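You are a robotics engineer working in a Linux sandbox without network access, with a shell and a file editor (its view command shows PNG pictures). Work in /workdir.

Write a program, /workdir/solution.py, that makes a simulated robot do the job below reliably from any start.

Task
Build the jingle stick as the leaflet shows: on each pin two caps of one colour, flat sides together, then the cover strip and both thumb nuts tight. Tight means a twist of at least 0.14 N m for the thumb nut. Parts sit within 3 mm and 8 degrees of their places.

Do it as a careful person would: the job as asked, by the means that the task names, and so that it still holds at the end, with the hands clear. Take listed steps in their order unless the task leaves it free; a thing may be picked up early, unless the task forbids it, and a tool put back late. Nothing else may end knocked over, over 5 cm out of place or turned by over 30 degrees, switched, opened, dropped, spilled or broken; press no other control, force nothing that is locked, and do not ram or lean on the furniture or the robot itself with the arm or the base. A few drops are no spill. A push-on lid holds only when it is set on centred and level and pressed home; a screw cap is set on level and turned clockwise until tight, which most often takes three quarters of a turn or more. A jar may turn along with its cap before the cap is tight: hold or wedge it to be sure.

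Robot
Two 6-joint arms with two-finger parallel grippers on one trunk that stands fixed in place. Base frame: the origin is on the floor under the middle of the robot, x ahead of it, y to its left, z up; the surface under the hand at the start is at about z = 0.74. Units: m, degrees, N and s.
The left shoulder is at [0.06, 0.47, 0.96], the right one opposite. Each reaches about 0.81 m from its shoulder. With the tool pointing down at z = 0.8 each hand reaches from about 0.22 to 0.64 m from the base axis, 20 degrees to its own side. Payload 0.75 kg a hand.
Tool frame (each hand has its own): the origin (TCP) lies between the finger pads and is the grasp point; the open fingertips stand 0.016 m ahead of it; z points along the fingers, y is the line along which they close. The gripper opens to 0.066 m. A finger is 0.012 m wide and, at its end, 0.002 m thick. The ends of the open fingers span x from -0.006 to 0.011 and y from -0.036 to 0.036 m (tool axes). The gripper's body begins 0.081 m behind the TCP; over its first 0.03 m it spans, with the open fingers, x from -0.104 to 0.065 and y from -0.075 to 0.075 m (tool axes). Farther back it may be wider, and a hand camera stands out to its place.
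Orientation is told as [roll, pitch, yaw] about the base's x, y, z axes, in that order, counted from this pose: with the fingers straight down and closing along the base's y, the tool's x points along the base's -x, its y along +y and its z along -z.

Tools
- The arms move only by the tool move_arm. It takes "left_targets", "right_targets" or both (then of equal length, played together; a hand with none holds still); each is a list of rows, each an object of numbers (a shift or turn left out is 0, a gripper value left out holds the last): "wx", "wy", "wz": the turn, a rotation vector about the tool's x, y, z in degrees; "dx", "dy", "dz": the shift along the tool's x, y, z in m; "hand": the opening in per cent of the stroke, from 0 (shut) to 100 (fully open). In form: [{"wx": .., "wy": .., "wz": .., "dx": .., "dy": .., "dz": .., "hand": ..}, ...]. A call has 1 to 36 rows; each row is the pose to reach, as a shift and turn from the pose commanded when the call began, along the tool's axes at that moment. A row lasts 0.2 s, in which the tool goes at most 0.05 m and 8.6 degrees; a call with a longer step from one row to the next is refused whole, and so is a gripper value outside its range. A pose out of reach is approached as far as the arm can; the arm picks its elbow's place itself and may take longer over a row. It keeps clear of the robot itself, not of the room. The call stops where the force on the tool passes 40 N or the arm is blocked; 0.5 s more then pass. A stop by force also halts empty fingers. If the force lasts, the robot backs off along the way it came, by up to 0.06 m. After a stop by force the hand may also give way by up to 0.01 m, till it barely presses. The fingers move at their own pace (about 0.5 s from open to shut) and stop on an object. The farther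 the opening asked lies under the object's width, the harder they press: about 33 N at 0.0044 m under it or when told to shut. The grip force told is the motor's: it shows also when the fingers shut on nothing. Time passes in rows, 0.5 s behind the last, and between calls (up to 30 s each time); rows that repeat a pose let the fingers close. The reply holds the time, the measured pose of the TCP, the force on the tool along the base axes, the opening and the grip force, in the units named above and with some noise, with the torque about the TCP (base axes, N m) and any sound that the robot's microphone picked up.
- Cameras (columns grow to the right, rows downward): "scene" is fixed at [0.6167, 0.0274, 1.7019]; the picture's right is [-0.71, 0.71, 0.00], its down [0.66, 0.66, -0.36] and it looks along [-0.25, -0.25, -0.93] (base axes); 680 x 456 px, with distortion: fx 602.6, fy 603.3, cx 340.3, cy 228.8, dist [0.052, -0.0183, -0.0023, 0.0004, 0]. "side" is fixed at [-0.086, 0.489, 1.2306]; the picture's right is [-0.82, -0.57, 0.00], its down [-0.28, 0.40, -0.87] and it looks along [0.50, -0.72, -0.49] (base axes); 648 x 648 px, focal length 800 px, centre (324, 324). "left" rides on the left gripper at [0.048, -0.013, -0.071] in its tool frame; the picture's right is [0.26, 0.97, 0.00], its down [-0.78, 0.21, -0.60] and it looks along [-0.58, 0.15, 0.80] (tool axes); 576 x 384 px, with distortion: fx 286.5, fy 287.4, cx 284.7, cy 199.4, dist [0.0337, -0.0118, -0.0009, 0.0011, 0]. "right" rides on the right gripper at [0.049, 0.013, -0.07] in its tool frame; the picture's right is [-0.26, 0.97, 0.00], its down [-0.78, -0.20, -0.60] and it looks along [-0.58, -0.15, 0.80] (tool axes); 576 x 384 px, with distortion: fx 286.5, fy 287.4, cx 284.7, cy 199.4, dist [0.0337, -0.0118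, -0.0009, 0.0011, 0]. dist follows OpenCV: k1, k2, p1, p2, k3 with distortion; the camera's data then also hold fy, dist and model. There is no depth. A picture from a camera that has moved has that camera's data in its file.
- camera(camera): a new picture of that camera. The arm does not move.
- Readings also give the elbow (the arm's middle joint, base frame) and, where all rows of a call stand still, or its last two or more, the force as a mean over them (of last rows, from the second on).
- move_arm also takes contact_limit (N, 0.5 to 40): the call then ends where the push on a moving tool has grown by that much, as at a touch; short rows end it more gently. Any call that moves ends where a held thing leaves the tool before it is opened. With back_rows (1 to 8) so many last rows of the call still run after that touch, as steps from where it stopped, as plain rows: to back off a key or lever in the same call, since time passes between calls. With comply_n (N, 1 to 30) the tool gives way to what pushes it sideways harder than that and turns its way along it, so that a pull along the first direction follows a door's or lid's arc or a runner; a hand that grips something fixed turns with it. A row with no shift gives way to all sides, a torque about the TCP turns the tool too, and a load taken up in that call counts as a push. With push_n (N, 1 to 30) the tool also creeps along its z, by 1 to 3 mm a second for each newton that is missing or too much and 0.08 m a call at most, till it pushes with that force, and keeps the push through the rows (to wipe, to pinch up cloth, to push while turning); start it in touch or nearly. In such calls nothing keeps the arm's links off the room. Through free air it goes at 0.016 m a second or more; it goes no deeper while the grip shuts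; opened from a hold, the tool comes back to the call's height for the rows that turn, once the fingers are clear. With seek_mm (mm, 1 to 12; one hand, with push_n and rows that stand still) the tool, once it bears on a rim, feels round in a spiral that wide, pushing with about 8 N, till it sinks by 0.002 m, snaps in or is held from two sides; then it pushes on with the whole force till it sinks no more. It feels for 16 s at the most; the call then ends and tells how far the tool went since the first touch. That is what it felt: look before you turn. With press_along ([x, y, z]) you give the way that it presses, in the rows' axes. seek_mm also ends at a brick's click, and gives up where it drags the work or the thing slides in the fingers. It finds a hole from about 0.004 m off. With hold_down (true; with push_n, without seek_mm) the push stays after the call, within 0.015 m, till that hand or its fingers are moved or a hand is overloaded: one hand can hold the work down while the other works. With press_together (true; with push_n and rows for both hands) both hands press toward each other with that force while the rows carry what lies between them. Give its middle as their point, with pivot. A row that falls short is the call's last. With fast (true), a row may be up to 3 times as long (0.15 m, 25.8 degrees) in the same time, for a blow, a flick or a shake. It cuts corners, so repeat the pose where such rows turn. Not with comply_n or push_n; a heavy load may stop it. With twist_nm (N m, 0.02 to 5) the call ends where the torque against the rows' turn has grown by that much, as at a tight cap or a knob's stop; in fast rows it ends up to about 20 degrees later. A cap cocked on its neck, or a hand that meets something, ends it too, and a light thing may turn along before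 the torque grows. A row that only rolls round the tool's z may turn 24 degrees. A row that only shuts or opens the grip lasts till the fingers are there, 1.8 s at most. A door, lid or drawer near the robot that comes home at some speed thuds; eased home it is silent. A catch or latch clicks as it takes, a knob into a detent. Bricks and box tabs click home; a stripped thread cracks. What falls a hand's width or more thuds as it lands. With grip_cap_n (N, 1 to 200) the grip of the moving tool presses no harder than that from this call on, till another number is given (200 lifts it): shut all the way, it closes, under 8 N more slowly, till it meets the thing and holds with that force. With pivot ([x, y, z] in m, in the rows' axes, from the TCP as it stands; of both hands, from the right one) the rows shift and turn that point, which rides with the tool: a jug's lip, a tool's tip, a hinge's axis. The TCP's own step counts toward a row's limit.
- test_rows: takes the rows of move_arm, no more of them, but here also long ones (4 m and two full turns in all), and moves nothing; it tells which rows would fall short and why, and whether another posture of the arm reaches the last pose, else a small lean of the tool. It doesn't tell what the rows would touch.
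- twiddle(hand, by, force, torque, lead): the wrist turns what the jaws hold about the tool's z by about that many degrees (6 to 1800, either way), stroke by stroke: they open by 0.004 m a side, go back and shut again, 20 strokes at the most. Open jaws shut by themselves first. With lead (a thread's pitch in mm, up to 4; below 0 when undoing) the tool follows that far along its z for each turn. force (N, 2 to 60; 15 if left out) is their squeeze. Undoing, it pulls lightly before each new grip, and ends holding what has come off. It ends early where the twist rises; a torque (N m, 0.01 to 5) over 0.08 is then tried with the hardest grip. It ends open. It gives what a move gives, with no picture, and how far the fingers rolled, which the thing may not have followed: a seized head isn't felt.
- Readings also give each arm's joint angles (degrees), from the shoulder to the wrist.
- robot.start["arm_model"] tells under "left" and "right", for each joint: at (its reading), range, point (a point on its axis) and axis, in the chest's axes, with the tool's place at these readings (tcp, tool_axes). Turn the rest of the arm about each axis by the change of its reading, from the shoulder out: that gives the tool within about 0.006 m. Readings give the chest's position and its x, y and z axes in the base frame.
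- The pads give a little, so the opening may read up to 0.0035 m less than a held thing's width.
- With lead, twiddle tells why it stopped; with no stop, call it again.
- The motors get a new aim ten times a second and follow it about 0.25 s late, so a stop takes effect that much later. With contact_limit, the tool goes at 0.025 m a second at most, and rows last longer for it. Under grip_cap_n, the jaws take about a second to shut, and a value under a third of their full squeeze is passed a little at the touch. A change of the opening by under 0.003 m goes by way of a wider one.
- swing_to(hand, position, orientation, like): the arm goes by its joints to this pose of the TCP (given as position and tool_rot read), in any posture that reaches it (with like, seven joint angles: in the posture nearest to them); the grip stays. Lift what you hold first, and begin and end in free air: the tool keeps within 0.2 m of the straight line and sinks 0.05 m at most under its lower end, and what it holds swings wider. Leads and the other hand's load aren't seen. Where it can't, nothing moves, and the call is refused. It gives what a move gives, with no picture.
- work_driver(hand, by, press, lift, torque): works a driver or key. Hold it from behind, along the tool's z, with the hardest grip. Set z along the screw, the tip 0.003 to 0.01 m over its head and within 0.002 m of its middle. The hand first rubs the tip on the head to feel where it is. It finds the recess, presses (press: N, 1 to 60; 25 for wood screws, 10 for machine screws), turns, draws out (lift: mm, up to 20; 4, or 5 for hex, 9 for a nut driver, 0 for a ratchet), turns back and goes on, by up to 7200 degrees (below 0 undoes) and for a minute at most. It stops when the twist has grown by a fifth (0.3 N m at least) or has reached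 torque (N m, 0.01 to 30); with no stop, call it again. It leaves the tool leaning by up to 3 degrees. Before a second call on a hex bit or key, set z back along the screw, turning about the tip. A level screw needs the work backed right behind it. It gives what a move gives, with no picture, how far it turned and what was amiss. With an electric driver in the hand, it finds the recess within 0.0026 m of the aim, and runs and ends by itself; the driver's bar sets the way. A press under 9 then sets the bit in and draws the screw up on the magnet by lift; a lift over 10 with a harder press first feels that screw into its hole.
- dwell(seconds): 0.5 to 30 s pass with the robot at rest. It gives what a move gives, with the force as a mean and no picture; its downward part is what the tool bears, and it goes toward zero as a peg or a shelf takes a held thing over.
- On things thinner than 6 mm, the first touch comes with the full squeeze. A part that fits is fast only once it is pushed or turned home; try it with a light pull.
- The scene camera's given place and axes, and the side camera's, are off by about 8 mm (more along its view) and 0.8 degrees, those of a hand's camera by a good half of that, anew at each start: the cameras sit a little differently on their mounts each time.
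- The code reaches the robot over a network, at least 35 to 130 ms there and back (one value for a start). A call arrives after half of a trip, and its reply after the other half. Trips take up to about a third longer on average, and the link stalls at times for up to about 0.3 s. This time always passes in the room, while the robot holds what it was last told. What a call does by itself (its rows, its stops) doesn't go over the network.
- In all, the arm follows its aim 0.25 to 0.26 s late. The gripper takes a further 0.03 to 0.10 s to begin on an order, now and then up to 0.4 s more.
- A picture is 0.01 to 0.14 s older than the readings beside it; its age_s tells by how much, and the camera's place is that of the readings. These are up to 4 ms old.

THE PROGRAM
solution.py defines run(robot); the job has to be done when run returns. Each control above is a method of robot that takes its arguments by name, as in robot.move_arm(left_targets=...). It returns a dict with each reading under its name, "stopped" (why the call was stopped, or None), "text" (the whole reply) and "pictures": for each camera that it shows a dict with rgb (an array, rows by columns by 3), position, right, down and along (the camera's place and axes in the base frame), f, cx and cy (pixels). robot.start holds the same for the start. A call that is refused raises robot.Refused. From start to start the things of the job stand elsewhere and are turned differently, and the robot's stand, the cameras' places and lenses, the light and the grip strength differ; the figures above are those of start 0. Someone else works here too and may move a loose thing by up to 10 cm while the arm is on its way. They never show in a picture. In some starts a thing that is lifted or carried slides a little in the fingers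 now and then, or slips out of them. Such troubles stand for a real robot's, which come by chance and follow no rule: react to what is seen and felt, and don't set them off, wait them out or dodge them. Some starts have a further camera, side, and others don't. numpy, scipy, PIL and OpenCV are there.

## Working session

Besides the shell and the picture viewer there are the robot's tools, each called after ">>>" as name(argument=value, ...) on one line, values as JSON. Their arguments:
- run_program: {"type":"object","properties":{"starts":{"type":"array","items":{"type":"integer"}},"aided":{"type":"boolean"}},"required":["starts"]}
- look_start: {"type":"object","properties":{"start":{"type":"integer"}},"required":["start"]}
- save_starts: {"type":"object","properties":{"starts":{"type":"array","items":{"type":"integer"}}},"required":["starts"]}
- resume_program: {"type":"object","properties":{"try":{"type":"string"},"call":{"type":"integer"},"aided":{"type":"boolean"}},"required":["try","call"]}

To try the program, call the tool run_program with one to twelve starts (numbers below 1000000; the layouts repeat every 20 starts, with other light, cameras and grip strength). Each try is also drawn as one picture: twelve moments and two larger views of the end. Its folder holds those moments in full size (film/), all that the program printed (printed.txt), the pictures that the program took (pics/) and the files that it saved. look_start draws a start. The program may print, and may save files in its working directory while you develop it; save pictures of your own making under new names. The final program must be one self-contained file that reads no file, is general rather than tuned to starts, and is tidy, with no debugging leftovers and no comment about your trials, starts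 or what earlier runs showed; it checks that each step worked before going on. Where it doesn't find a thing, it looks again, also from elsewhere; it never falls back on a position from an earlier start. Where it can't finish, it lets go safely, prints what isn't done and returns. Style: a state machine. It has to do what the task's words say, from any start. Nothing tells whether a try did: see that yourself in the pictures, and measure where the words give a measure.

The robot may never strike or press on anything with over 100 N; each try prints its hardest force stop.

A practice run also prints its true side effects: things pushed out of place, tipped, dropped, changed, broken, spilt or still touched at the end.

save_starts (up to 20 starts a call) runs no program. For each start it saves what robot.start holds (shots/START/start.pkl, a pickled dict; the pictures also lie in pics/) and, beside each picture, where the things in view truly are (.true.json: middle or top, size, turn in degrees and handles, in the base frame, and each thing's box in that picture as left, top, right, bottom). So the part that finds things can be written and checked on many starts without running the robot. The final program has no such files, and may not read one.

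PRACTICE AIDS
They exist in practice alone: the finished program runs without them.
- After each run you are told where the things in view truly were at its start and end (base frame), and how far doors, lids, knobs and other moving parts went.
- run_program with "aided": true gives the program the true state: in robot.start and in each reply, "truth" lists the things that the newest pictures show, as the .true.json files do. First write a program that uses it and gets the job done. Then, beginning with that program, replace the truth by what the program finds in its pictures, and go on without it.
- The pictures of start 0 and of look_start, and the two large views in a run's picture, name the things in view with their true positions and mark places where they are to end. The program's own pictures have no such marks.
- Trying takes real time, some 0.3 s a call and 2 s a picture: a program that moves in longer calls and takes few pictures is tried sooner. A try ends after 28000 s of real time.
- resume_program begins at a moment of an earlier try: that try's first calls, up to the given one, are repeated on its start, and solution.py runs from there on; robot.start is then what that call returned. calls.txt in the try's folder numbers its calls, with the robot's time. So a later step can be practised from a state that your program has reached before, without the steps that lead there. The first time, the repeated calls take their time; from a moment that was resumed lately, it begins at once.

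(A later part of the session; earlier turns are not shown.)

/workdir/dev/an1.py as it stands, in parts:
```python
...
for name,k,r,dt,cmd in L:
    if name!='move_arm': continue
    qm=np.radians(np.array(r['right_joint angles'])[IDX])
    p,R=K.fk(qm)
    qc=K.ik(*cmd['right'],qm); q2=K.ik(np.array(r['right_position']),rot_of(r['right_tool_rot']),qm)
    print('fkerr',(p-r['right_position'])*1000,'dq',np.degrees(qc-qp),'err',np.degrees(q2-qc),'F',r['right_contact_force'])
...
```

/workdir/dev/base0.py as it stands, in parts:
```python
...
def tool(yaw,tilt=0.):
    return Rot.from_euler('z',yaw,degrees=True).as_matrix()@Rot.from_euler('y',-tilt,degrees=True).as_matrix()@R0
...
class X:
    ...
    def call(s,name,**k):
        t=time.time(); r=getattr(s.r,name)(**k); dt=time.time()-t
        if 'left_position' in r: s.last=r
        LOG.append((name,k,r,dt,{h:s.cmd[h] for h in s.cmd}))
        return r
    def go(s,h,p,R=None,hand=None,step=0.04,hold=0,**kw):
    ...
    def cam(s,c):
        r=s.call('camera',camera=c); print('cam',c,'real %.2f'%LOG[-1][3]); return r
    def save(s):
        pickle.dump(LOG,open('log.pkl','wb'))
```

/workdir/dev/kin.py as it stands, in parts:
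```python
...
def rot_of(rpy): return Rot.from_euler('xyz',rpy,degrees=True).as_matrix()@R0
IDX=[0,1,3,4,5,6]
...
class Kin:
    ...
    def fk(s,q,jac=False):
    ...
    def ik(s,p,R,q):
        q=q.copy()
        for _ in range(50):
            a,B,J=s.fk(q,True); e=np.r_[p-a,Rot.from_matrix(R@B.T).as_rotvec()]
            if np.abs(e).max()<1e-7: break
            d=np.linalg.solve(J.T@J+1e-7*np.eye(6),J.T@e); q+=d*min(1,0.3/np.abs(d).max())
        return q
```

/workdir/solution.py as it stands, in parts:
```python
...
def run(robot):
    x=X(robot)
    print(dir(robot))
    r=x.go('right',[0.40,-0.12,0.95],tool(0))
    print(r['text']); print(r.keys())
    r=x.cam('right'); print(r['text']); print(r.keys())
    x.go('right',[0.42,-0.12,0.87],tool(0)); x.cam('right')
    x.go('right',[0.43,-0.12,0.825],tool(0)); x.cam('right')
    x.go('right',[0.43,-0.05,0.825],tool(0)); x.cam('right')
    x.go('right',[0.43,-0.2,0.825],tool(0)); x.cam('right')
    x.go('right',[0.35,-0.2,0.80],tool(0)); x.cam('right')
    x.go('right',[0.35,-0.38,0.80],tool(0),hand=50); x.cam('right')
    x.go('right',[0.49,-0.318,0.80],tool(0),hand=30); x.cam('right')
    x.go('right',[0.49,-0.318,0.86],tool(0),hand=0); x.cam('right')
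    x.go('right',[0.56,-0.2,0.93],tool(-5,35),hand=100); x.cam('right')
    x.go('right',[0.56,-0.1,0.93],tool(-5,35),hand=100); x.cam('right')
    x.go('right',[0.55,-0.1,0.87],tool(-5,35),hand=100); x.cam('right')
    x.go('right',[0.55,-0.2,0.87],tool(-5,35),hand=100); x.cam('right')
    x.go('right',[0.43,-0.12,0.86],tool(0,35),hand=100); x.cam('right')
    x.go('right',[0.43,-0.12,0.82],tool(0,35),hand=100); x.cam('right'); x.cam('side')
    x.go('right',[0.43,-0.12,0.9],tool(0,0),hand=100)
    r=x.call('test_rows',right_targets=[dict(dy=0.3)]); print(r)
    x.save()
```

```bash
cd /workdir; cat dev/base0.py > solution.py; sed -n '5,200p' dev/kin.py >> solution.py; cat >> solution.py <<'EOF'
def run(robot):
    x=X(robot); rng=np.random.default_rng(1)
    T={t['name']:t for t in robot.start['truth']}
    c=np.array(T['jingle stick project board']['centre']); 
    x.go('left',[0.3,0.3,1.0],tool(0))
    K=Kin(robot.start,'right')
    x.go('right',[0.42,-0.15,0.86],tool(0))
    qc=K.ik(*x.cmd['right'],K.at); q0=qc.copy()
    sg=np.ones(6)
    for i in range(50):
        flip=rng.random(6)<0.3
        sg=np.where(flip,-sg,sg); sg=np.where(np.abs(qc-q0)>np.radians(3),-np.sign(qc-q0),sg)
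        qc=qc+sg*np.radians(rng.choice([0.1,0.2,0.4,0.8,1.5],6))
        x.go('right',*K.fk(qc),hold=(2 if i%5==4 else 0))
        if i%3==0: x.cam('right')
    for h,ys in (('right',(-0.28,0.05)),('left',(0.12,0.26))):
        K=Kin(robot.start,h); sh=np.array([0.06,-0.47 if h=='right' else 0.47])
        for i in range(26 if h=='right' else 12):
            while True:
                p=np.array([c[0]+rng.uniform(-0.05,0.09),c[1]+rng.uniform(*ys),rng.uniform(0.86,1.0)])
                yaw=rng.uniform(-40,90)*(1 if h=='right' else -1); tilt=rng.uniform(-25,15)
                R=tool(yaw,tilt); w=p-R[:,2]*0.2
                if 0.3<np.linalg.norm(w-[*sh,0.96])<0.585: break
                if h=='left' : ys=(ys[0],ys[1]+0.001)
            x.go(h,p,R); x.cam(h)
        x.go(h,[0.3,-0.35 if h=='right' else 0.35,1.0],tool(0))
    x.cam('scene')
    x.save()
EOF
```

```text
(no output)
```

>>> run_program(starts=[18,17,4], aided=true)

```text
start 18: the program ran to its end; ended at 138 s after 148 calls; force stops 0; side effects: none; picture: runs/003_start18/film.png
truly, at the start (base frame, m): jingle paddle middle [0.4, -0.052, 0.772], turned -90.0 degrees; blue jingle cap middle [0.315, 0.19, 0.76], turned 90.0 degrees; blue jingle cap middle [0.39, -0.325, 0.76], turned 90.0 degrees; yellow jingle cap middle [0.39, 0.26, 0.76], turned 90.0 degrees; yellow jingle cap middle [0.315, -0.2, 0.76], turned 90.0 degrees; green jingle cap middle [0.315, -0.265, 0.76], turned 90.0 degrees; green jingle cap middle [0.315, 0.26, 0.76], turned 90.0 degrees; red jingle cap middle [0.315, -0.33, 0.76], turned 90.0 degrees; red jingle cap middle [0.39, 0.19, 0.76], turned 90.0 degrees; cover strip middle [0.31, 0.005, 0.76], turned -90.0 degrees; thumb nut middle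 [0.333, 0.349, 0.745], turned 60.0 degrees; thumb nut middle [0.465, -0.176, 0.754], turned 32.0 degrees; jingle stick project board middle [0.355, -0.025, 0.751], turned -90.0 degrees; jingle stick leaflet middle [0.654, -0.032, 0.873], turned -88.0 degrees
truly, at the end (base frame, m): jingle paddle middle [0.4, -0.052, 0.772], turned -90.0 degrees; blue jingle cap middle [0.315, 0.19, 0.76], turned 90.0 degrees; blue jingle cap middle [0.39, -0.325, 0.76], turned 90.0 degrees; yellow jingle cap middle [0.39, 0.26, 0.76], turned 90.0 degrees; yellow jingle cap middle [0.315, -0.2, 0.76], turned 90.0 degrees; green jingle cap middle [0.315, -0.265, 0.76], turned 90.0 degrees; green jingle cap middle [0.315, 0.26, 0.76], turned 90.0 degrees; red jingle cap middle [0.315, -0.33, 0.76], turned 90.0 degrees; red jingle cap middle [0.39, 0.19, 0.76], turned 90.0 degrees; cover strip middle [0.31, 0.005, 0.76], turned -90.0 degrees; thumb nut middle [0.333, 0.349, 0.745], turned 60.0 degrees; thumb nut middle [0.465, -0.176, 0.754], turned 32.0 degrees; teal t-shirt middle [0.56, -0.528, 0.776], its own corners (two of the hem, then the upper outer ends) [[0.555, -0.449, 0.745], [0.563, -0.521, 0.745], [0.461, -0.577, 0.745], [0.636, -0.473, 0.745]], the middle of its top edge [0.536, -0.612, 0.749], 20% lying open; shirt basket middle [0.55, -0.524, 0.765], turned -180.0 degrees; jingle stick project board middle [0.355, -0.025, 0.751], turned -90.0 degrees
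ght real 1.29
right go [ 0.4248 -0.1622  0.8605] [  0.   -5.4 -12.4] -> err mm [-4.   2.1 -6.3] [-0.05  1.14 -0.32] [5.8, 4.7, -1.8] None t 106.6 real 0.79 []
cam right real 0.99
right go [ 0.3272 -0.2391  0.9   ] [ 0.  -8.5 39.2] -> err mm [ 0.5  3.3 -2.6] [ 0.22  0.51 -0.23] [2.7, 3.1, -0.3] None t 108.8 real 1.39 []
cam right real 1.62
right go [ 0.3  -0.35  1.  ] [0. 0. 0.] -> err mm [-4.6  1.5 -6.1] [0.8 0.7 0.5] [0.2, 0.6, -1.6] None t 110.8 real 1.03 []
left go [0.3356 0.1789 0.9342] [ -0.    1.8 -17.8] -> err mm [0.6 3.5 1. ] [0.54 0.06 0.52] [-3.6, 4.2, -1.0] None t 112.2 real 0.90 []
cam left real 1.18
left go [0.419  0.1254 0.9296] [-0.   4.5 27.3] -> err mm [-2.7 -1.1 -0.6] [ 0.34 -0.02 -0.69] [-6.3, 6.5, -1.1] None t 114.2 real 1.34 []
cam left real 1.13
left go [0.4157 0.2348 0.9266] [0.  1.8 1.4] -> err mm [-0.8 -3.2 -4.2] [0.19 0.49 0.35] [6.3, -3.2, -1.7] None t 115.8 real 1.31 []
cam left real 1.68
left go [0.357  0.1114 0.9334] [  0.  -10.6 -63.9] -> err mm [ 0.6  4.6 -0.5] [ 0.62 -0.02  0.84] [-3.4, 4.6, -0.6] None t 118.3 real 1.34 []
cam left real 1.20
left go [0.4419 0.1465 0.8952] [-0.   7.6 25.6] -> err mm [-1.8  0.8  0.4] [ 0.38 -0.1  -0.93] [-6.5, 5.3, -0.6] None t 121.5 real 1.65 []
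cam left real 1.12
left go [0.3934 0.2106 0.9906] [ 0.  -7.9 18.9] -> err mm [ 1.3  0.5 -3.7] [0.03 0.52 0.41] [4.4, -3.8, 0.9] None t 123.1 real 0.98 []
cam left real 1.47
left go [0.4136 0.1294 0.9012] [  0.   10.5 -84.4] -> err mm [1.4 3.7 1. ] [0.38 0.04 0.62] [-7.1, 6.4, -1.2] None t 126.7 real 1.98 []
cam left real 1.13
left go [0.3455 0.1965 0.8786] [  0.   10.7 -22.8] -> err mm [ 2.3 -2.3 -3.6] [ 0.67  0.07 -1.2 ] [4.8, -4.8, -0.8] None t 129.0 real 1.38 []
cam left real 1.20
left go [0.3812 0.1801 0.9496] [  0.  -10.5 -16.2] -> err mm [ 4.7  0.9 -4.5] [ 0.35  0.5  -0.05] [5.1, -3.6, 0.3] None t 130.4 real 0.73 []
cam left real 1.55
left go [0.422  0.2266 0.9224] [  0.    7.8 -54.9] -> err mm [-1.5 -0.8  0.4] [-0.26  0.06  0.54] [-5.2, 3.5, -0.6] None t 132.4 real 1.03 []
cam left real 1.06
left go [0.344  0.1869 0.9924] [  0.   13.6 -64.6] -> err mm [ 0.3  3.3 -7.4] [ 0.74  0.78 -0.04] [0.3, 0.0, -2.1] None t 133.8 real 0.70 []
cam left real 1.08
left go [0.3369 0.2038 0.9587] [  0.   19.1 -72.3] -> err mm [4.3 0.3 5.8] [-0.62 -0.5   0.87] [0.8, -0.9, 2.6] None t 135.0 real 0.77 []
cam left real 1.18
left go [0.3  0.35 1.  ] [0. 0. 0.] -> err mm [ 0.6 -2.2  0.1] [ 0.   0.1 -1. ] [3.7, -2.6, 1.0] None t 137.8 real 1.85 []
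cam scene real 2.17

start 17: the program ran to its end; ended at 124 s after 148 calls; force stops 0; side effects: none; picture: runs/003_start17/film.png
truly, at the start (base frame, m): jingle paddle middle [0.392, -0.138, 0.772], turned -89.0 degrees; blue jingle cap middle [0.302, 0.102, 0.76], turned 91.0 degrees; blue jingle cap middle [0.386, -0.411, 0.76], turned 91.0 degrees; yellow jingle cap middle [0.376, 0.174, 0.76], turned 91.0 degrees; yellow jingle cap middle [0.309, -0.288, 0.76], turned 91.0 degrees; green jingle cap middle [0.31, -0.353, 0.76], turned 91.0 degrees; green jingle cap middle [0.301, 0.172, 0.76], turned 91.0 degrees; red jingle cap middle [0.311, -0.418, 0.76], turned 91.0 degrees; red jingle cap middle [0.377, 0.104, 0.76], turned 91.0 degrees; cover strip middle [0.301, -0.083, 0.76], turned -89.0 degrees; thumb nut middle [0.456, 0.065, 0.754], turned -119.0 degrees; thumb nut middle [0.263, -0.143, 0.754], turned -46.0 degrees; jingle stick project board middle [0.346, -0.112, 0.751], turned -89.0 degrees; jingle stick leaflet middle [0.667, -0.16, 0.873], turned -95.0 degrees
truly, at the end (base frame, m): jingle paddle middle [0.392, -0.138, 0.772], turned -89.0 degrees; blue jingle cap middle [0.302, 0.102, 0.76], turned 91.0 degrees; blue jingle cap middle [0.386, -0.411, 0.76], turned 91.0 degrees; yellow jingle cap middle [0.376, 0.174, 0.76], turned 91.0 degrees; yellow jingle cap middle [0.309, -0.288, 0.76], turned 91.0 degrees; green jingle cap middle [0.31, -0.353, 0.76], turned 91.0 degrees; green jingle cap middle [0.301, 0.172, 0.76], turned 91.0 degrees; red jingle cap middle [0.311, -0.418, 0.76], turned 91.0 degrees; red jingle cap middle [0.377, 0.104, 0.76], turned 91.0 degrees; cover strip middle [0.301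, -0.083, 0.76], turned -89.0 degrees; thumb nut middle [0.456, 0.065, 0.754], turned -119.0 degrees; thumb nut middle [0.263, -0.143, 0.754], turned -46.0 degrees; jingle stick project board middle [0.346, -0.112, 0.751], turned -89.0 degrees; teal t-shirt middle [0.56, -0.628, 0.776], its own corners (two of the hem, then the upper outer ends) [[0.555, -0.549, 0.745], [0.563, -0.621, 0.745], [0.461, -0.677, 0.745], [0.636, -0.573, 0.745]], the middle of its top edge [0.537, -0.712, 0.749], 20% lying open; jingle stick leaflet middle [0.667, -0.16, 0.873], turned -95.0 degrees; shirt basket middle [0.55, -0.624, 0.765], turned -180.0 degrees
l 1.01 []
cam right real 0.94
right go [ 0.3719 -0.2705  0.9813] [ 0.  -0.3 78.9] -> err mm [ 1.8  2.1 -1.4] [-0.13  0.23 -0.43] [3.8, 2.6, 1.0] None t 94.2 real 1.12 []
cam right real 1.01
right go [ 0.4333 -0.1504  0.9763] [ 0.  14.1 76.3] -> err mm [-0.2 -2.2  1.1] [0.38 0.21 0.21] [-6.7, -6.1, -1.0] None t 95.7 real 0.89 []
cam right real 1.23
right go [ 0.3  -0.35  1.  ] [0. 0. 0.] -> err mm [ 0.1  2.  -0.4] [0.3 0.  0.8] [3.5, 1.0, 1.0] None t 98.2 real 1.46 []
left go [0.4341 0.0627 0.9296] [ 0.  -7.9 16.6] -> err mm [0.6 2.2 1.5] [ 0.09  0.4  -0.33] [-5.1, 6.2, -1.2] None t 100.4 real 1.91 []
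cam left real 1.03
left go [0.3432 0.1045 0.8906] [ 0.   9.6 -5.7] -> err mm [ 1.2 -3.7 -7.6] [ 0.89 -0.02 -0.07] [5.5, -6.7, -1.7] None t 101.8 real 1.08 []
cam left real 1.22
left go [0.3188 0.057  0.8716] [ -0.   10.3 -44.5] -> err mm [2.6 2.1 2.2] [ 0.17 -0.39  0.69] [-4.1, 7.3, -0.4] None t 103.4 real 0.92 []
cam left real 1.51
left go [0.3747 0.1357 0.9806] [  0.  -12.4 -79.8] -> err mm [-0.3  0.3 -5.1] [0.67 0.22 0.2 ] [5.7, -5.6, 0.5] None t 105.2 real 1.30 []
cam left real 1.16
left go [0.3786 0.0788 0.8653] [ 0.   4.  26.7] -> err mm [2.8 3.9 1.7] [ 0.29 -0.35 -0.29] [-4.8, 6.3, -0.3] None t 108.6 real 1.96 []
cam left real 1.04
left go [0.4158 0.069  0.8605] [ 0.  -5.4 12.4] -> err mm [2.8 3.7 1. ] [0.34 0.28 0.84] [-4.0, 6.4, 0.4] None t 109.8 real 0.93 []
cam left real 1.48
left go [0.3182 0.0361 0.9   ] [ -0.   -8.5 -39.2] -> err mm [ 3.2  1.8 -7.7] [0.95 0.08 0.81] [3.6, -7.2, -1.0] None t 111.8 real 1.12 []
cam left real 0.99
left go [0.3266 0.0925 0.9342] [ -0.    1.8 -17.8] -> err mm [ -0.8   0.4 -10. ] [ 0.98  0.12 -0.7 ] [2.6, -3.0, -1.8] None t 113.0 real 0.70 []
cam left real 1.07
left go [0.41   0.0387 0.9296] [-0.   4.5 27.3] -> err mm [-2.3 -1.  -0.2] [ 0.17 -0.11 -0.48] [-7.7, 9.0, -2.1] None t 114.9 real 1.03 []
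cam left real 1.07
left go [0.4067 0.1488 0.9266] [0.  1.8 1.4] -> err mm [-0.2 -2.2 -6.3] [0.48 0.59 0.54] [6.1, -4.6, -0.6] None t 116.3 real 0.80 []
cam left real 1.31
left go [0.348  0.0245 0.9334] [  0.  -10.6 -63.9] -> err mm [ 1.3  5.5 -0. ] [ 0.48 -0.2   1.06] [-4.1, 7.7, -1.7] None t 118.7 real 1.34 []
cam left real 1.04
left go [0.4329 0.0598 0.8952] [-0.   7.6 25.6] -> err mm [-2.6 -0.6  1.2] [ 0.33 -0.23 -0.72] [-8.5, 8.0, -0.6] None t 121.8 real 1.55 []
cam left real 1.09
left go [0.3  0.35 1.  ] [0. 0. 0.] -> err mm [ 2.5 -5.4 -0.6] [-0.4 -0.3  0.1] [4.0, -3.6, 0.5] None t 124.2 real 1.57 []
cam scene real 2.00

start 4: the program ran to its end; ended at 128 s after 148 calls; force stops 0; side effects: none; picture: runs/003_start4/film.png
truly, at the start (base frame, m): jingle paddle middle [0.465, -0.226, 0.772], turned -99.0 degrees; blue jingle cap middle [0.315, -0.01, 0.76], turned 90.0 degrees; blue jingle cap middle [0.39, -0.525, 0.76], turned 90.0 degrees; yellow jingle cap middle [0.39, 0.06, 0.76], turned 90.0 degrees; yellow jingle cap middle [0.315, -0.4, 0.76], turned 90.0 degrees; green jingle cap middle [0.315, -0.465, 0.76], turned 90.0 degrees; green jingle cap middle [0.315, 0.06, 0.76], turned 90.0 degrees; red jingle cap middle [0.315, -0.53, 0.76], turned 90.0 degrees; red jingle cap middle [0.39, -0.01, 0.76], turned 90.0 degrees; cover strip middle [0.31, -0.195, 0.76], turned -90.0 degrees; thumb nut middle [0.349, -0.125, 0.754], turned 132.0 degrees; thumb nut middle [0.494, -0.519, 0.754], turned 64.0 degrees; jingle stick project board middle [0.355, -0.225, 0.751], turned -90.0 degrees; jingle stick leaflet middle [0.652, -0.295, 0.873], turned -91.0 degrees
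truly, at the end (base frame, m): jingle paddle middle [0.465, -0.226, 0.772], turned -99.0 degrees; blue jingle cap middle [0.315, -0.01, 0.76], turned 90.0 degrees; blue jingle cap middle [0.39, -0.525, 0.76], turned 90.0 degrees; yellow jingle cap middle [0.39, 0.06, 0.76], turned 90.0 degrees; yellow jingle cap middle [0.315, -0.4, 0.76], turned 90.0 degrees; green jingle cap middle [0.315, -0.465, 0.76], turned 90.0 degrees; green jingle cap middle [0.315, 0.06, 0.76], turned 90.0 degrees; red jingle cap middle [0.315, -0.53, 0.76], turned 90.0 degrees; red jingle cap middle [0.39, -0.01, 0.76], turned 90.0 degrees; cover strip middle [0.31, -0.195, 0.76], turned -90.0 degrees; thumb nut middle [0.349, -0.125, 0.754], turned 132.0 degrees; thumb nut middle [0.494, -0.519, 0.754], turned 64.0 degrees; jingle stick project board middle [0.355, -0.225, 0.751], turned -90.0 degrees; jingle stick leaflet middle [0.652, -0.295, 0.873], turned -91.0 degrees

right go [ 0.3376 -0.2656  0.9277] [ 0.  10.6 62.4] -> err mm [-1.8  0.9  1. ] [ 0.05 -0.14 -0.34] [-4.5, -3.0, -0.9] None t 97.2 real 0.95 []
cam right real 1.48
right go [ 0.3809 -0.3835  0.9813] [ 0.  -0.3 78.9] -> err mm [-1.8  1.  -8.5] [ 0.14  1.09 -0.12] [0.5, 0.5, -3.1] None t 98.7 real 1.16 []
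cam right real 1.19
right go [ 0.3  -0.35  1.  ] [0. 0. 0.] -> err mm [ 3.  -0.9  0.1] [ 0.2 -0.3  0.1] [5.2, 0.5, 1.3] None t 101.3 real 1.97 []
left go [0.3837 0.0263 0.9806] [  0.  -12.4 -79.8] -> err mm [1.  3.7 1.5] [ 0.02 -0.1   0.64] [-5.2, 7.2, -2.4] None t 104.1 real 1.60 []
cam left real 1.57
left go [0.4157 0.0448 0.9266] [0.  1.8 1.4] -> err mm [-3.6 -0.9  1.1] [-0.2   0.08 -0.84] [-7.8, 9.8, -2.2] None t 106.9 real 1.92 []
cam left real 1.10
left go [ 0.3812 -0.0109  0.9496] [  0.  -10.5 -16.2] -> err mm [ -0.7  -0.2 -11.4] [0.65 0.83 0.48] [5.9, -9.8, 0.1] None t 108.1 real 0.82 []
cam left real 1.00
left go [0.3309 0.0322 0.9721] [-0.  11.4 -3.3] -> err mm [-0.6 -3.  -7.5] [ 0.58 -0.12 -0.56] [7.6, -10.6, 1.0] None t 109.5 real 0.82 []
cam left real 1.00
left go [ 0.3205 -0.031   0.8754] [  0.    0.  -30.6] -> err mm [-0.8  0.   5.3] [-0.33 -0.17  0.74] [-2.1, 3.5, 1.1] None t 110.8 real 1.01 []
cam left real 1.60
left go [0.3883 0.0318 0.8871] [  0.  -13.9 -78.7] -> err mm [ 0.2 -2.4 -8.6] [0.59 0.52 0.25] [6.7, -7.0, -0.5] None t 112.8 real 1.46 []
cam left real 1.15
left go [0.4046 0.0406 0.898 ] [  0.  -12.  -46.4] -> err mm [ 0.1  3.4 -8.4] [0.55 0.79 0.21] [-1.2, 1.1, -3.0] None t 114.4 real 1.27 []
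cam left real 1.06
left go [0.3113 0.0321 0.8932] [ -0.   -0.7 -64.1] -> err mm [ 0.5  0.9 -5.3] [0.58 0.17 0.35] [3.4, -5.3, -1.7] None t 115.6 real 0.70 []
cam left real 0.95
left go [0.3269 0.0584 0.9879] [  0.  -13.9  20.9] -> err mm [-0.3  3.4 -9.9] [ 0.93  0.82 -0.02] [-0.4, 0.1, -3.1] None t 118.4 real 1.51 []
cam left real 1.50
left go [0.3422 0.0449 0.9867] [ 0.  24.6 36.9] -> err mm [-4.   1.2  2.5] [-0.09 -0.33  0.01] [-7.1, 7.0, -2.6] None t 120.4 real 1.15 []
cam left real 1.08
left go [0.3508 0.0514 0.9708] [  0.   -9.3 -10.3] -> err mm [ 0.5 -0.5 -5.9] [0.42 0.66 0.84] [5.7, -7.9, 1.8] None t 122.6 real 1.32 []
cam left real 1.02
left go [ 0.3481 -0.0466  0.8867] [  0.   -7.1 -84.7] -> err mm [2.9 2.5 1.6] [0.14 0.01 0.74] [-6.7, 11.5, -0.8] None t 125.2 real 1.57 []
cam left real 1.52
left go [0.3  0.35 1.  ] [0. 0. 0.] -> err mm [-1.5 -2.9  1.3] [-1.1 -0.2 -0.5] [3.7, -2.4, 1.1] None t 128.1 real 1.55 []
cam scene real 1.54
```

```bash
cd /workdir; cat > dev/an2.py <<'EOF'
import sys,pickle; sys.path.insert(0,'dev')
from kin import *
import matplotlib; matplotlib.use('Agg'); import matplotlib.pyplot as plt
fig,ax=plt.subplots(6,2,figsize=(18,14))
for c,s in enumerate([18,4]):
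    L=pickle.load(open(f'runs/003_start{s}/log.pkl','rb')); st=pickle.load(open(f'shots/{s}/start.pkl','rb'))
    K=Kin(st,'right'); QC=[];QM=[]
    for name,k,r,dt,cmd in L:
        if name!='move_arm' or 'right_targets' not in k: continue
        qm=np.radians(np.array(r['right_joint angles'])[IDX])
        QC.append(K.ik(*cmd['right'],qm)); QM.append(K.ik(np.array(r['right_position']),rot_of(r['right_tool_rot']),qm))
    QC=np.degrees(QC)[:51];QM=np.degrees(QM)[:51]
    for j in range(6):
        ax[j,c].plot(QC[:,j],'.-'); ax[j,c].plot(QM[:,j],'.-'); ax[j,c].plot(QM[:,j]-QC[:,j]+QC[:,j].mean(),'g:'); ax[j,c].grid()
plt.tight_layout(); plt.savefig('v/a.png',dpi=90)
EOF
python3 dev/an2.py; pip list 2>/dev/null | head -50
```

```text
Traceback (most recent call last):
  File "/workdir/dev/an2.py", line 3, in <module>
    import matplotlib; matplotlib.use('Agg'); import matplotlib.pyplot as plt
    ^^^^^^^^^^^^^^^^^
ModuleNotFoundError: No module named 'matplotlib'
```

View /workdir/v/a.png

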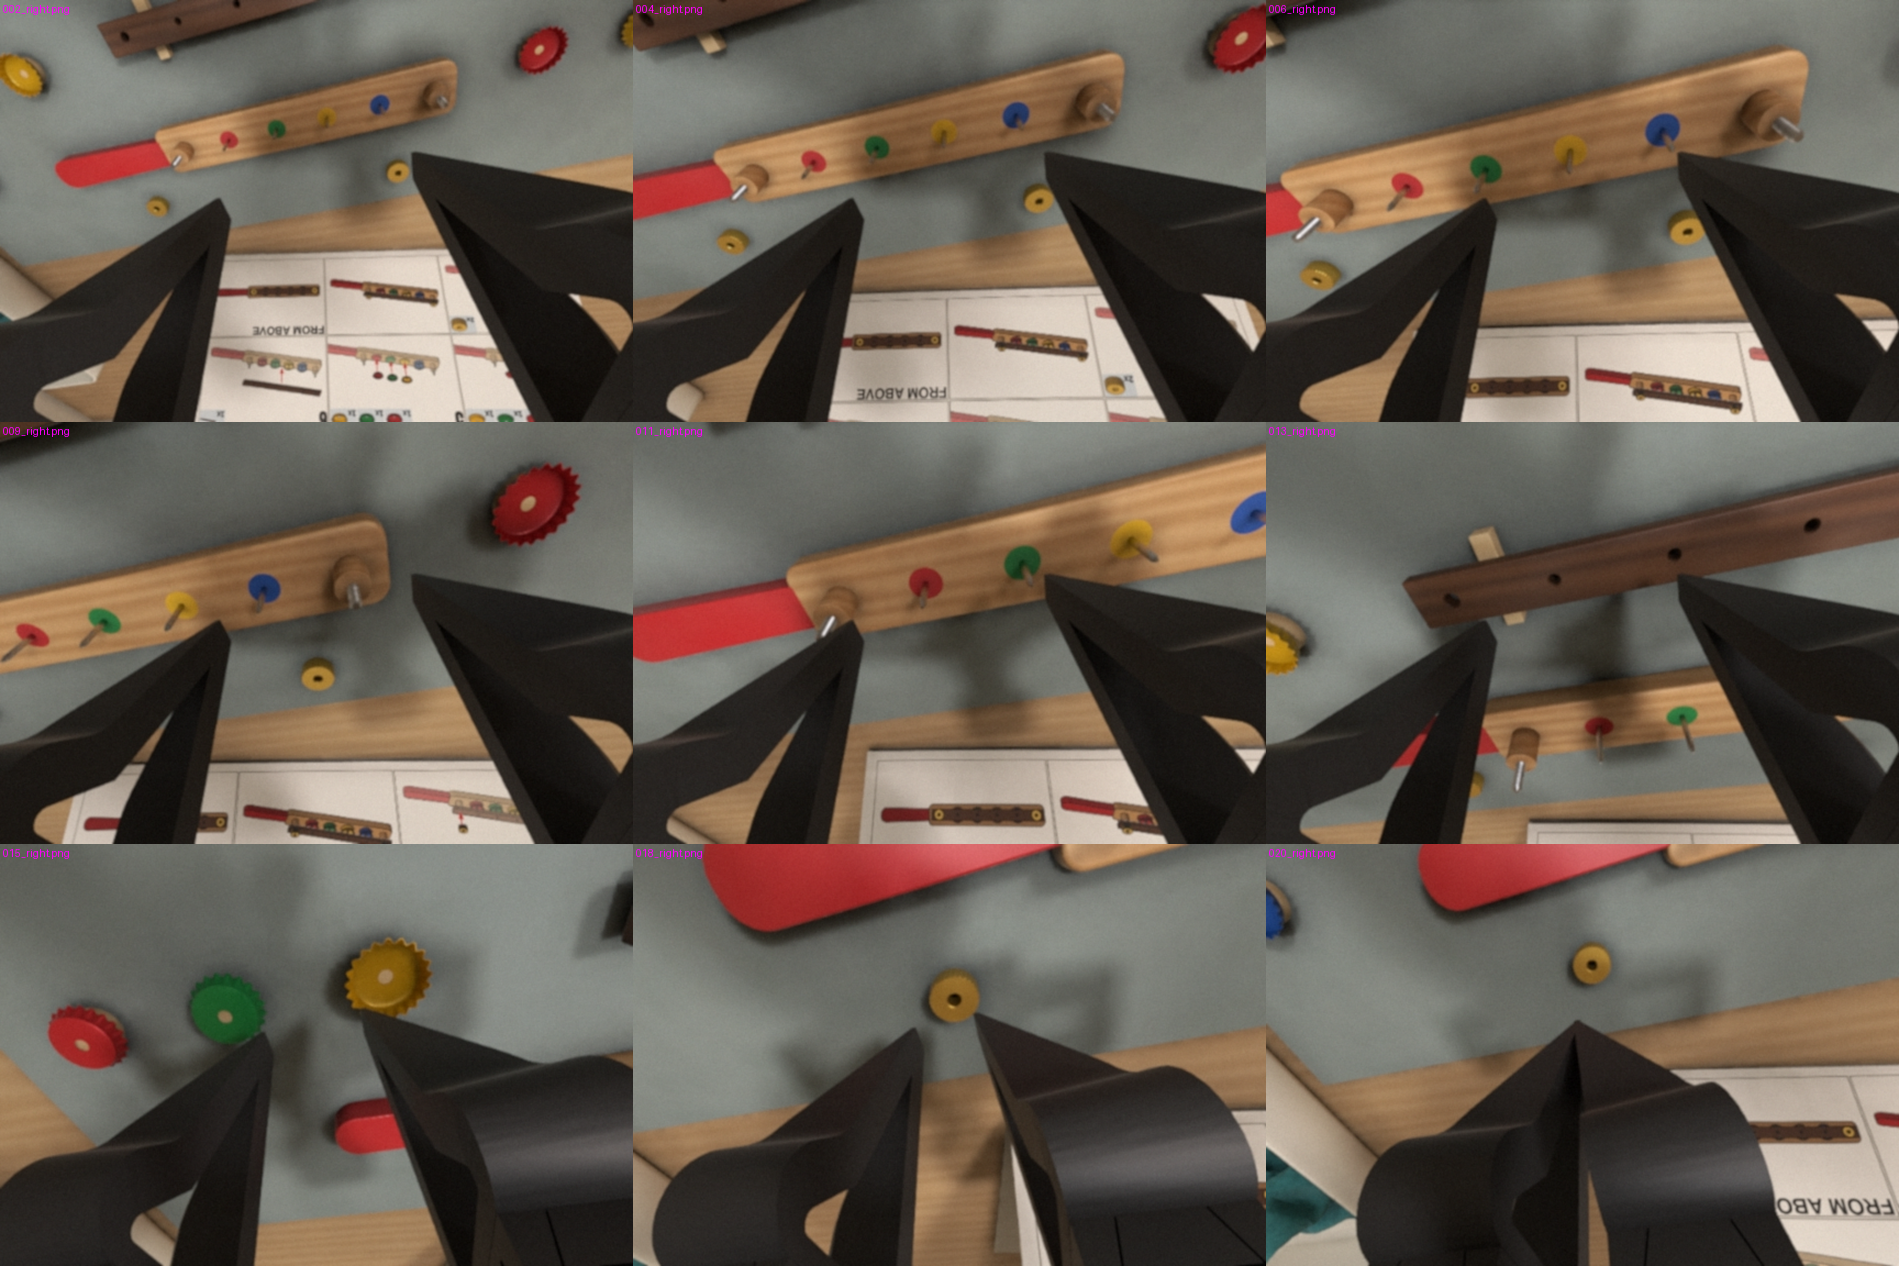

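```bash
cd /workdir; cat > dev/plot.py <<'EOF'
import numpy as np, cv2
COL=[(200,0,0),(0,0,220),(0,150,0),(0,150,200),(150,0,150),(0,0,0)]
def panel(series,w=700,h=180,title='',line=True):
    im=np.full((h,w,3),255,np.uint8)
    S=[(np.arange(len(s)),np.asarray(s)) if not isinstance(s,tuple) else (np.asarray(s[0]),np.asarray(s[1])) for s in series]
    xs=np.concatenate([s[0] for s in S]); ys=np.concatenate([s[1] for s in S])
    x0,x1,y0,y1=xs.min(),xs.max(),ys.min(),ys.max()
    f=lambda x,y:(int(45+(x-x0)/(x1-x0+1e-9)*(w-55)),int(h-15-(y-y0)/(y1-y0+1e-9)*(h-30)))
    for y in np.linspace(y0,y1,5):
        cv2.line(im,f(x0,y),f(x1,y),(220,220,220)); cv2.putText(im,'%.3g'%y,(0,f(x0,y)[1]+3),0,0.35,(0,0,0))
    for x in np.linspace(x0,x1,5): cv2.putText(im,'%.3g'%x,(f(x,y0)[0]-15,h-2),0,0.35,(0,0,0))
    for k,(X,Y) in enumerate(S):
        P=[f(a,b) for a,b in zip(X,Y)]
        for i,p in enumerate(P):
            cv2.circle(im,p,2,COL[k%6],-1)
            if line and i: cv2.line(im,P[i-1],p,COL[k%6],1,cv2.LINE_AA)
    cv2.putText(im,title,(50,10),0,0.4,(0,0,0)); return im
def grid(P,cols,out):
    while len(P)%cols: P.append(np.full_like(P[0],255))
    cv2.imwrite(out,np.vstack([np.hstack(P[i:i+cols]) for i in range(0,len(P),cols)]))
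EOF
cat > dev/an2.py <<'EOF'
import sys,pickle; sys.path.insert(0,'dev')
from kin import *
from plot import *
P={}
for c,s in enumerate([18,4]):
    L=pickle.load(open(f'runs/003_start{s}/log.pkl','rb')); st=pickle.load(open(f'shots/{s}/start.pkl','rb'))
    K=Kin(st,'right'); QC=[];QM=[]
    for name,k,r,dt,cmd in L:
        if name!='move_arm' or 'right_targets' not in k: continue
        qm=np.radians(np.array(r['right_joint angles'])[IDX])
        QC.append(K.ik(*cmd['right'],qm)); QM.append(K.ik(np.array(r['right_position']),rot_of(r['right_tool_rot']),qm))
    QC=np.degrees(QC)[:51];QM=np.degrees(QM)[:51]
    for j in range(6):
        P[j,c]=panel([QC[:,j],QM[:,j],QM[:,j]-QC[:,j]+QC[:,j].mean()],title=f'{s} j{j}')
grid([P[j,c] for j in range(6) for c in range(2)],2,'v/a.png')
EOF
python3 dev/an2.py; which gcc g++ clang; python3 -c "import torch" ; python3 -c "import numba"; python3 --version
```

```text
Python 3.13.15which: no gcc in (/usr/local/sbin:/usr/local/bin:/usr/sbin:/usr/bin:/sbin:/bin)
which: no g++ in (/usr/local/sbin:/usr/local/bin:/usr/sbin:/usr/bin:/sbin:/bin)
which: no clang in (/usr/local/sbin:/usr/local/bin:/usr/sbin:/usr/bin:/sbin:/bin)
Traceback (most recent call last):
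  File "<string>", line 1, in <module>
    import torch
ModuleNotFoundError: No module named 'torch'
Traceback (most recent call last):
  File "<string>", line 1, in <module>
    import numba
ModuleNotFoundError: No module named 'numba'
```

View /workdir/v/a.png

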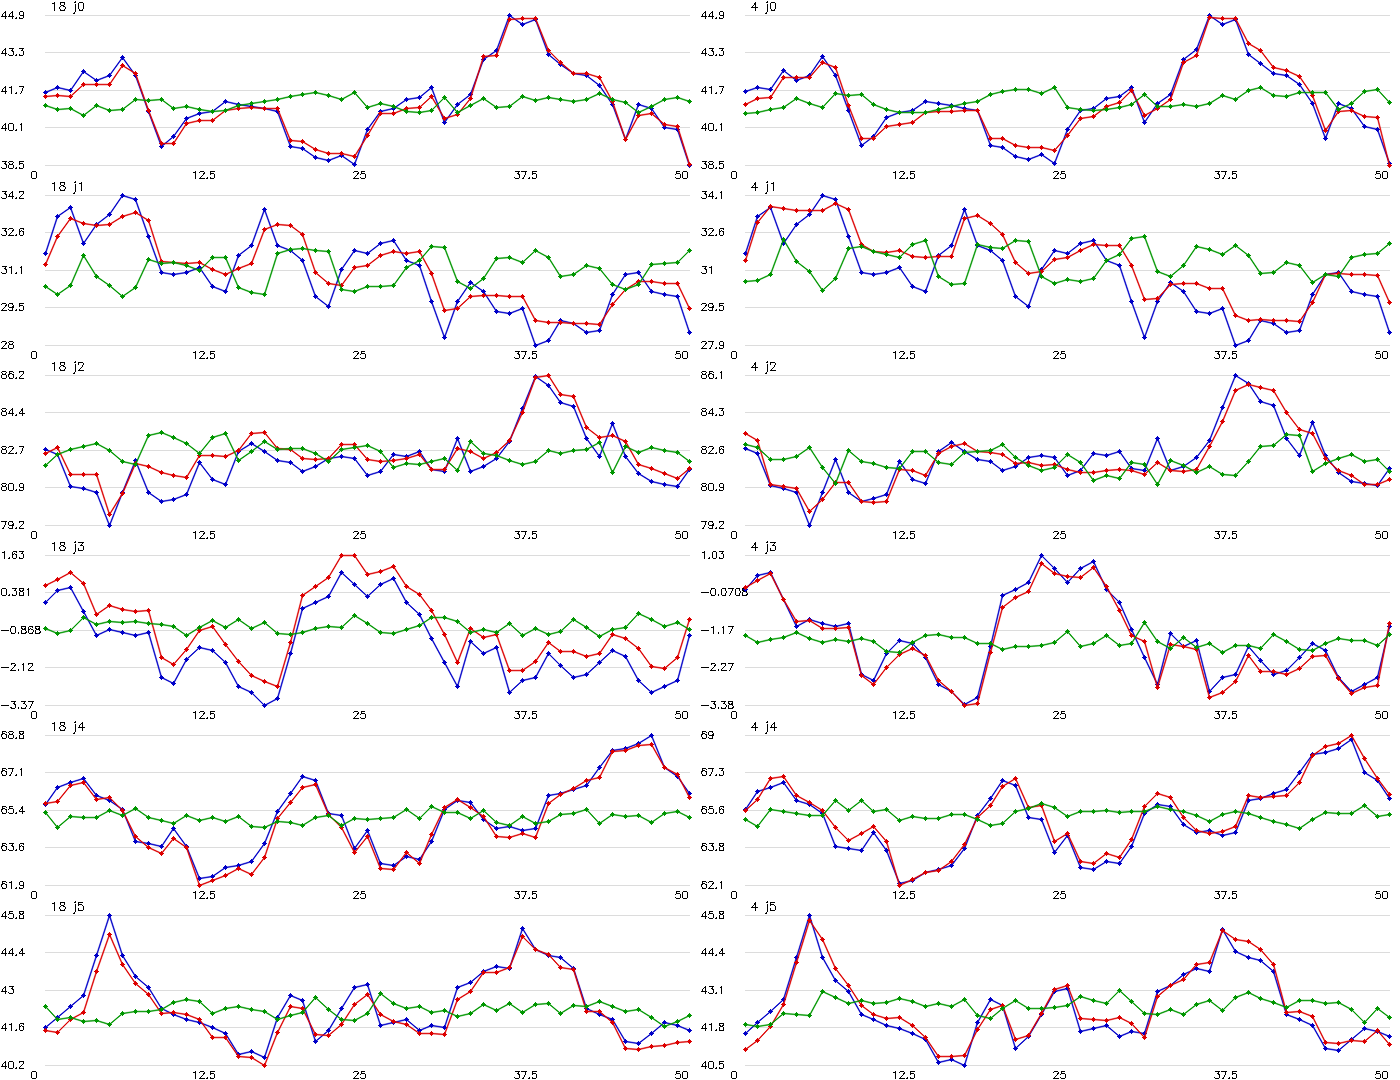

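```bash
cd /workdir; cat > dev/an2.py <<'EOF'
import sys,pickle; sys.path.insert(0,'dev')
from kin import *
from plot import *
np.set_printoptions(precision=2,suppress=True,linewidth=200)
P={}
for c,s in enumerate([18,4]):
    L=pickle.load(open(f'runs/003_start{s}/log.pkl','rb')); st=pickle.load(open(f'shots/{s}/start.pkl','rb'))
    K=Kin(st,'right'); QC=[];QM=[];T=[];E=[];Js=[]
    for name,k,r,dt,cmd in L:
        if name!='move_arm' or 'right_targets' not in k: continue
        qm=np.radians(np.array(r['right_joint angles'])[IDX])
        QC.append(K.ik(*cmd['right'],qm)); QM.append(K.ik(np.array(r['right_position']),rot_of(r['right_tool_rot']),qm))
        J=K.fk(qm,True)[2]; T.append(J.T@np.r_[r['right_contact_force'],r['right_ft_torque']]); Js.append(J)
    QC=np.degrees(QC);QM=np.degrees(QM);T=np.array(T)
    res=np.zeros_like(QC)
    for j in range(6):
        a=np.polyfit(T[:51,j],(QM-QC)[:51,j],1); res[:,j]=(QM-QC)[:,j]-np.polyval(a,T[:,j])
        print(s,j,a,res[:51,j].std(),res[51:,j].std())
        P[j,2*c]=panel([((QM-QC)[:51,j],T[:51,j]),((QM-QC)[51:,j],T[51:,j])],w=400,title=f'{s} j{j} tau vs err',line=False)
        P[j,2*c+1]=panel([T[:51,j],],w=400,title='tau')
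    C=np.array([J@np.radians(r) for J,r in zip(Js,res)]); C[:,:3]*=1000; C[:,3:]=np.degrees(C[:,3:]); print(C[:51].std(0)); print(C[:16])
grid([P[j,c] for j in range(6) for c in range(4)],4,'v/a.png')
EOF
python3 dev/an2.py
```

```text
18 0 [ 0.25 -0.07] 0.24037237349470877 0.26471799099164933
18 1 [ 0.54 -0.03] 0.4808140561846961 0.8548079610549043
18 2 [0.24 0.37] 0.35869274260425843 0.4548904209029667
18 3 [0.23 0.64] 0.18712040520932968 0.32132132208824393
18 4 [ 0.07 -0.18] 0.23198446356336022 0.38016235135379417
18 5 [ 3.32 -0.25] 0.20928895153087054 0.33125124228833064
[2.   1.82 4.35 0.41 0.46 0.29]
[[ 2.13  0.42  2.09  0.11 -0.21 -0.13]
 [ 3.46 -1.24  2.46  0.31 -0.68  0.1 ]
 [ 1.05 -1.52  3.06  0.1  -0.24 -0.01]
 [-1.21 -4.04 -5.63 -0.39  0.91 -0.35]
 [ 0.5  -0.78  2.29  0.2  -0.13 -0.01]
 [ 3.24 -0.66  6.02  0.52 -0.37 -0.14]
 [ 2.74 -0.13  5.18  0.5  -0.36 -0.04]
 [-1.35  1.54  1.27 -0.01  0.22  0.19]
 [-4.26 -1.62 -2.93 -0.38  0.6   0.21]
 [-4.49 -0.39 -1.86 -0.23  0.37  0.34]
 [-0.17 -2.05  0.7   0.08 -0.1  -0.25]
 [-0.54 -1.55 -0.02 -0.27  0.02 -0.4 ]
 [ 1.35 -2.78 -1.77 -0.18  0.11 -0.43]
 [-1.82 -5.03 -5.86 -0.56  0.86 -0.14]
 [-1.51 -4.3  -3.91 -0.42  0.47 -0.29]
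 [ 1.16  0.14  1.54  0.27 -0.03 -0.32]]
4 0 [0.47 0.01] 0.31211822215423846 0.35047511980102136
4 1 [0.48 0.32] 0.5224749713653051 0.6190426663310064
4 2 [ 0.26 -0.1 ] 0.38315890489616455 0.3728552734127012
4 3 [ 0.36 -0.12] 0.16459295228388016 0.31897873132600224
4 4 [-0.    0.19] 0.2769123900663037 0.3142321778809319
4 5 [3.04 0.07] 0.23108182634521623 0.36849951454646845
[2.38 2.1  4.95 0.45 0.47 0.35]
[[ 3.73 -2.25  6.1   0.72 -0.58 -0.14]
 [ 5.02 -1.1   6.55  0.88 -0.97  0.02]
 [ 4.55 -2.26  4.46  0.35 -0.33 -0.22]
 [-0.38 -2.91 -5.65 -0.47  0.71 -0.28]
 [-1.23  1.58  1.21  0.28  0.1   0.08]
 [-0.76  0.71  3.72  0.39 -0.19  0.05]
 [ 0.86  0.6   3.63  0.35 -0.33 -0.43]
 [ 0.88  1.95  3.95  0.08 -0.11 -0.08]
 [-2.52 -0.24 -1.47 -0.31  0.31  0.28]
 [-2.75  1.7   0.45 -0.26  0.38  0.24]
 [-2.81 -2.09 -7.63 -0.69  0.91 -0.01]
 [ 2.37 -3.95 -2.29 -0.48  0.16 -0.48]
 [ 0.53 -3.24 -8.09 -0.62  0.46 -0.38]
 [ 0.49 -2.04 -1.46 -0.06  0.15 -0.37]
 [ 1.21 -2.86 -3.82 -0.12  0.35 -0.25]
 [ 2.64 -3.29  1.73  0.3  -0.14 -0.43]]
```

View /workdir/v/a.png

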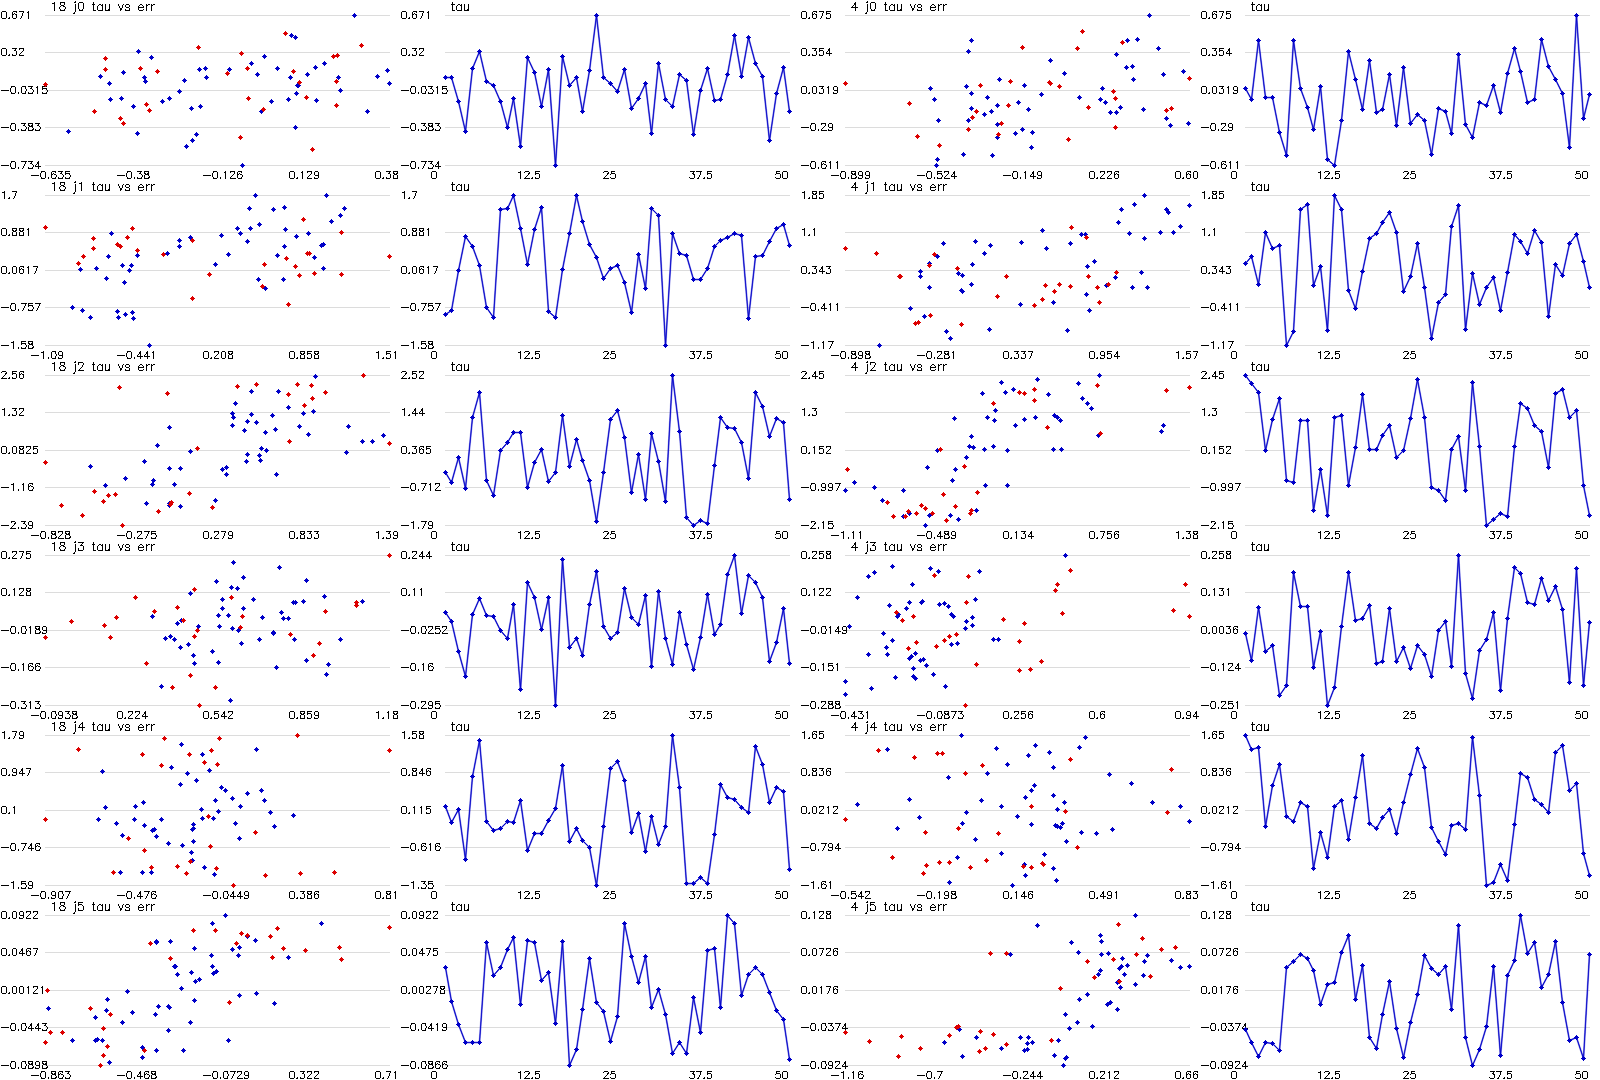

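```bash
cd /workdir; sed -i 's/^        print(h,.go.,/        if 0: print(h,"go",/; s/; print(.cam.,c,.real %.2f.%LOG\[-1\]\[3\])//' dev/base0.py; cat dev/base0.py > solution.py; sed -n '5,200p' dev/kin.py >> solution.py; cat >> solution.py <<'EOF'
def run(robot):
    x=X(robot)
    K=Kin(robot.start,'right')
    P=np.array([0.42,-0.15,0.86])
    x.go('right',P,tool(0))
    for i in range(8): x.go('right',P)
    for i in range(3): x.call('dwell',seconds=2)
    for i in range(6):
        x.go('right',P+[0,0,0.03]); x.go('right',P)
    for i in range(6):
        x.go('right',P+[0,0,0.03]); x.go('right',P,step=0.003)
    for i in range(16): x.go('right',P+[0,0,-0.001*(i+1)])
    for i in range(20): x.go('right',P+[0.001*(i+1),0,-0.016])
    for i in range(20): x.go('right',P+[0.02,-0.001*(i+1),-0.016])
    rng=np.random.default_rng(0)
    for i in range(12):
        x.go('right',P+rng.normal(0,0.012,3))
        qc=K.ik(P,tool(0),K.at); p0,Ra=x.cmd['right']; rows=[]
        amp=np.radians([0.5,1.2,0.8,0.3,0.3,0.3])
        n=10 if i<6 else 20
        for k in range(n+1):
            p,R=K.fk(qc+amp*1.6*(1-k/n)*(-1)**k) if k<n else (P,tool(0))
            rows.append(dict(zip(('dx','dy','dz','wx','wy','wz'),map(float,np.r_[Ra.T@(p-p0),Rot.from_matrix(Ra.T@R).as_rotvec(degrees=True)]))))
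        x.cmd['right']=(P,tool(0)); x.call('move_arm',right_targets=rows)
    x.save()
EOF
cat > dev/an3.py <<'EOF'
import sys,pickle; sys.path.insert(0,'dev')
from kin import *
np.set_printoptions(precision=2,suppress=True,linewidth=200,floatmode='fixed',sign=' ')
L=pickle.load(open(sys.argv[1]+'/log.pkl','rb')); st=pickle.load(open(f'shots/{sys.argv[1].split("start")[-1]}/start.pkl','rb'))
K=Kin(st,'right')
for i,(name,k,r,dt,cmd) in enumerate(L):
    qm=np.radians(np.array(r['right_joint angles'])[IDX])
    qc=K.ik(*cmd['right'],qm); q2=K.ik(np.array(r['right_position']),rot_of(r['right_tool_rot']),qm)
    print(i,'%.1f'%r['time'],' '.join('%.1f'%v for v in (np.array(r['right_position'])-[0.42,-0.15,0.86])*1000),'|',' '.join('%.1f'%v for v in r['right_tool_rot']),'|',' '.join('%.2f'%v for v in np.degrees(q2-qc)))
EOF
```

```text
(no output)
```

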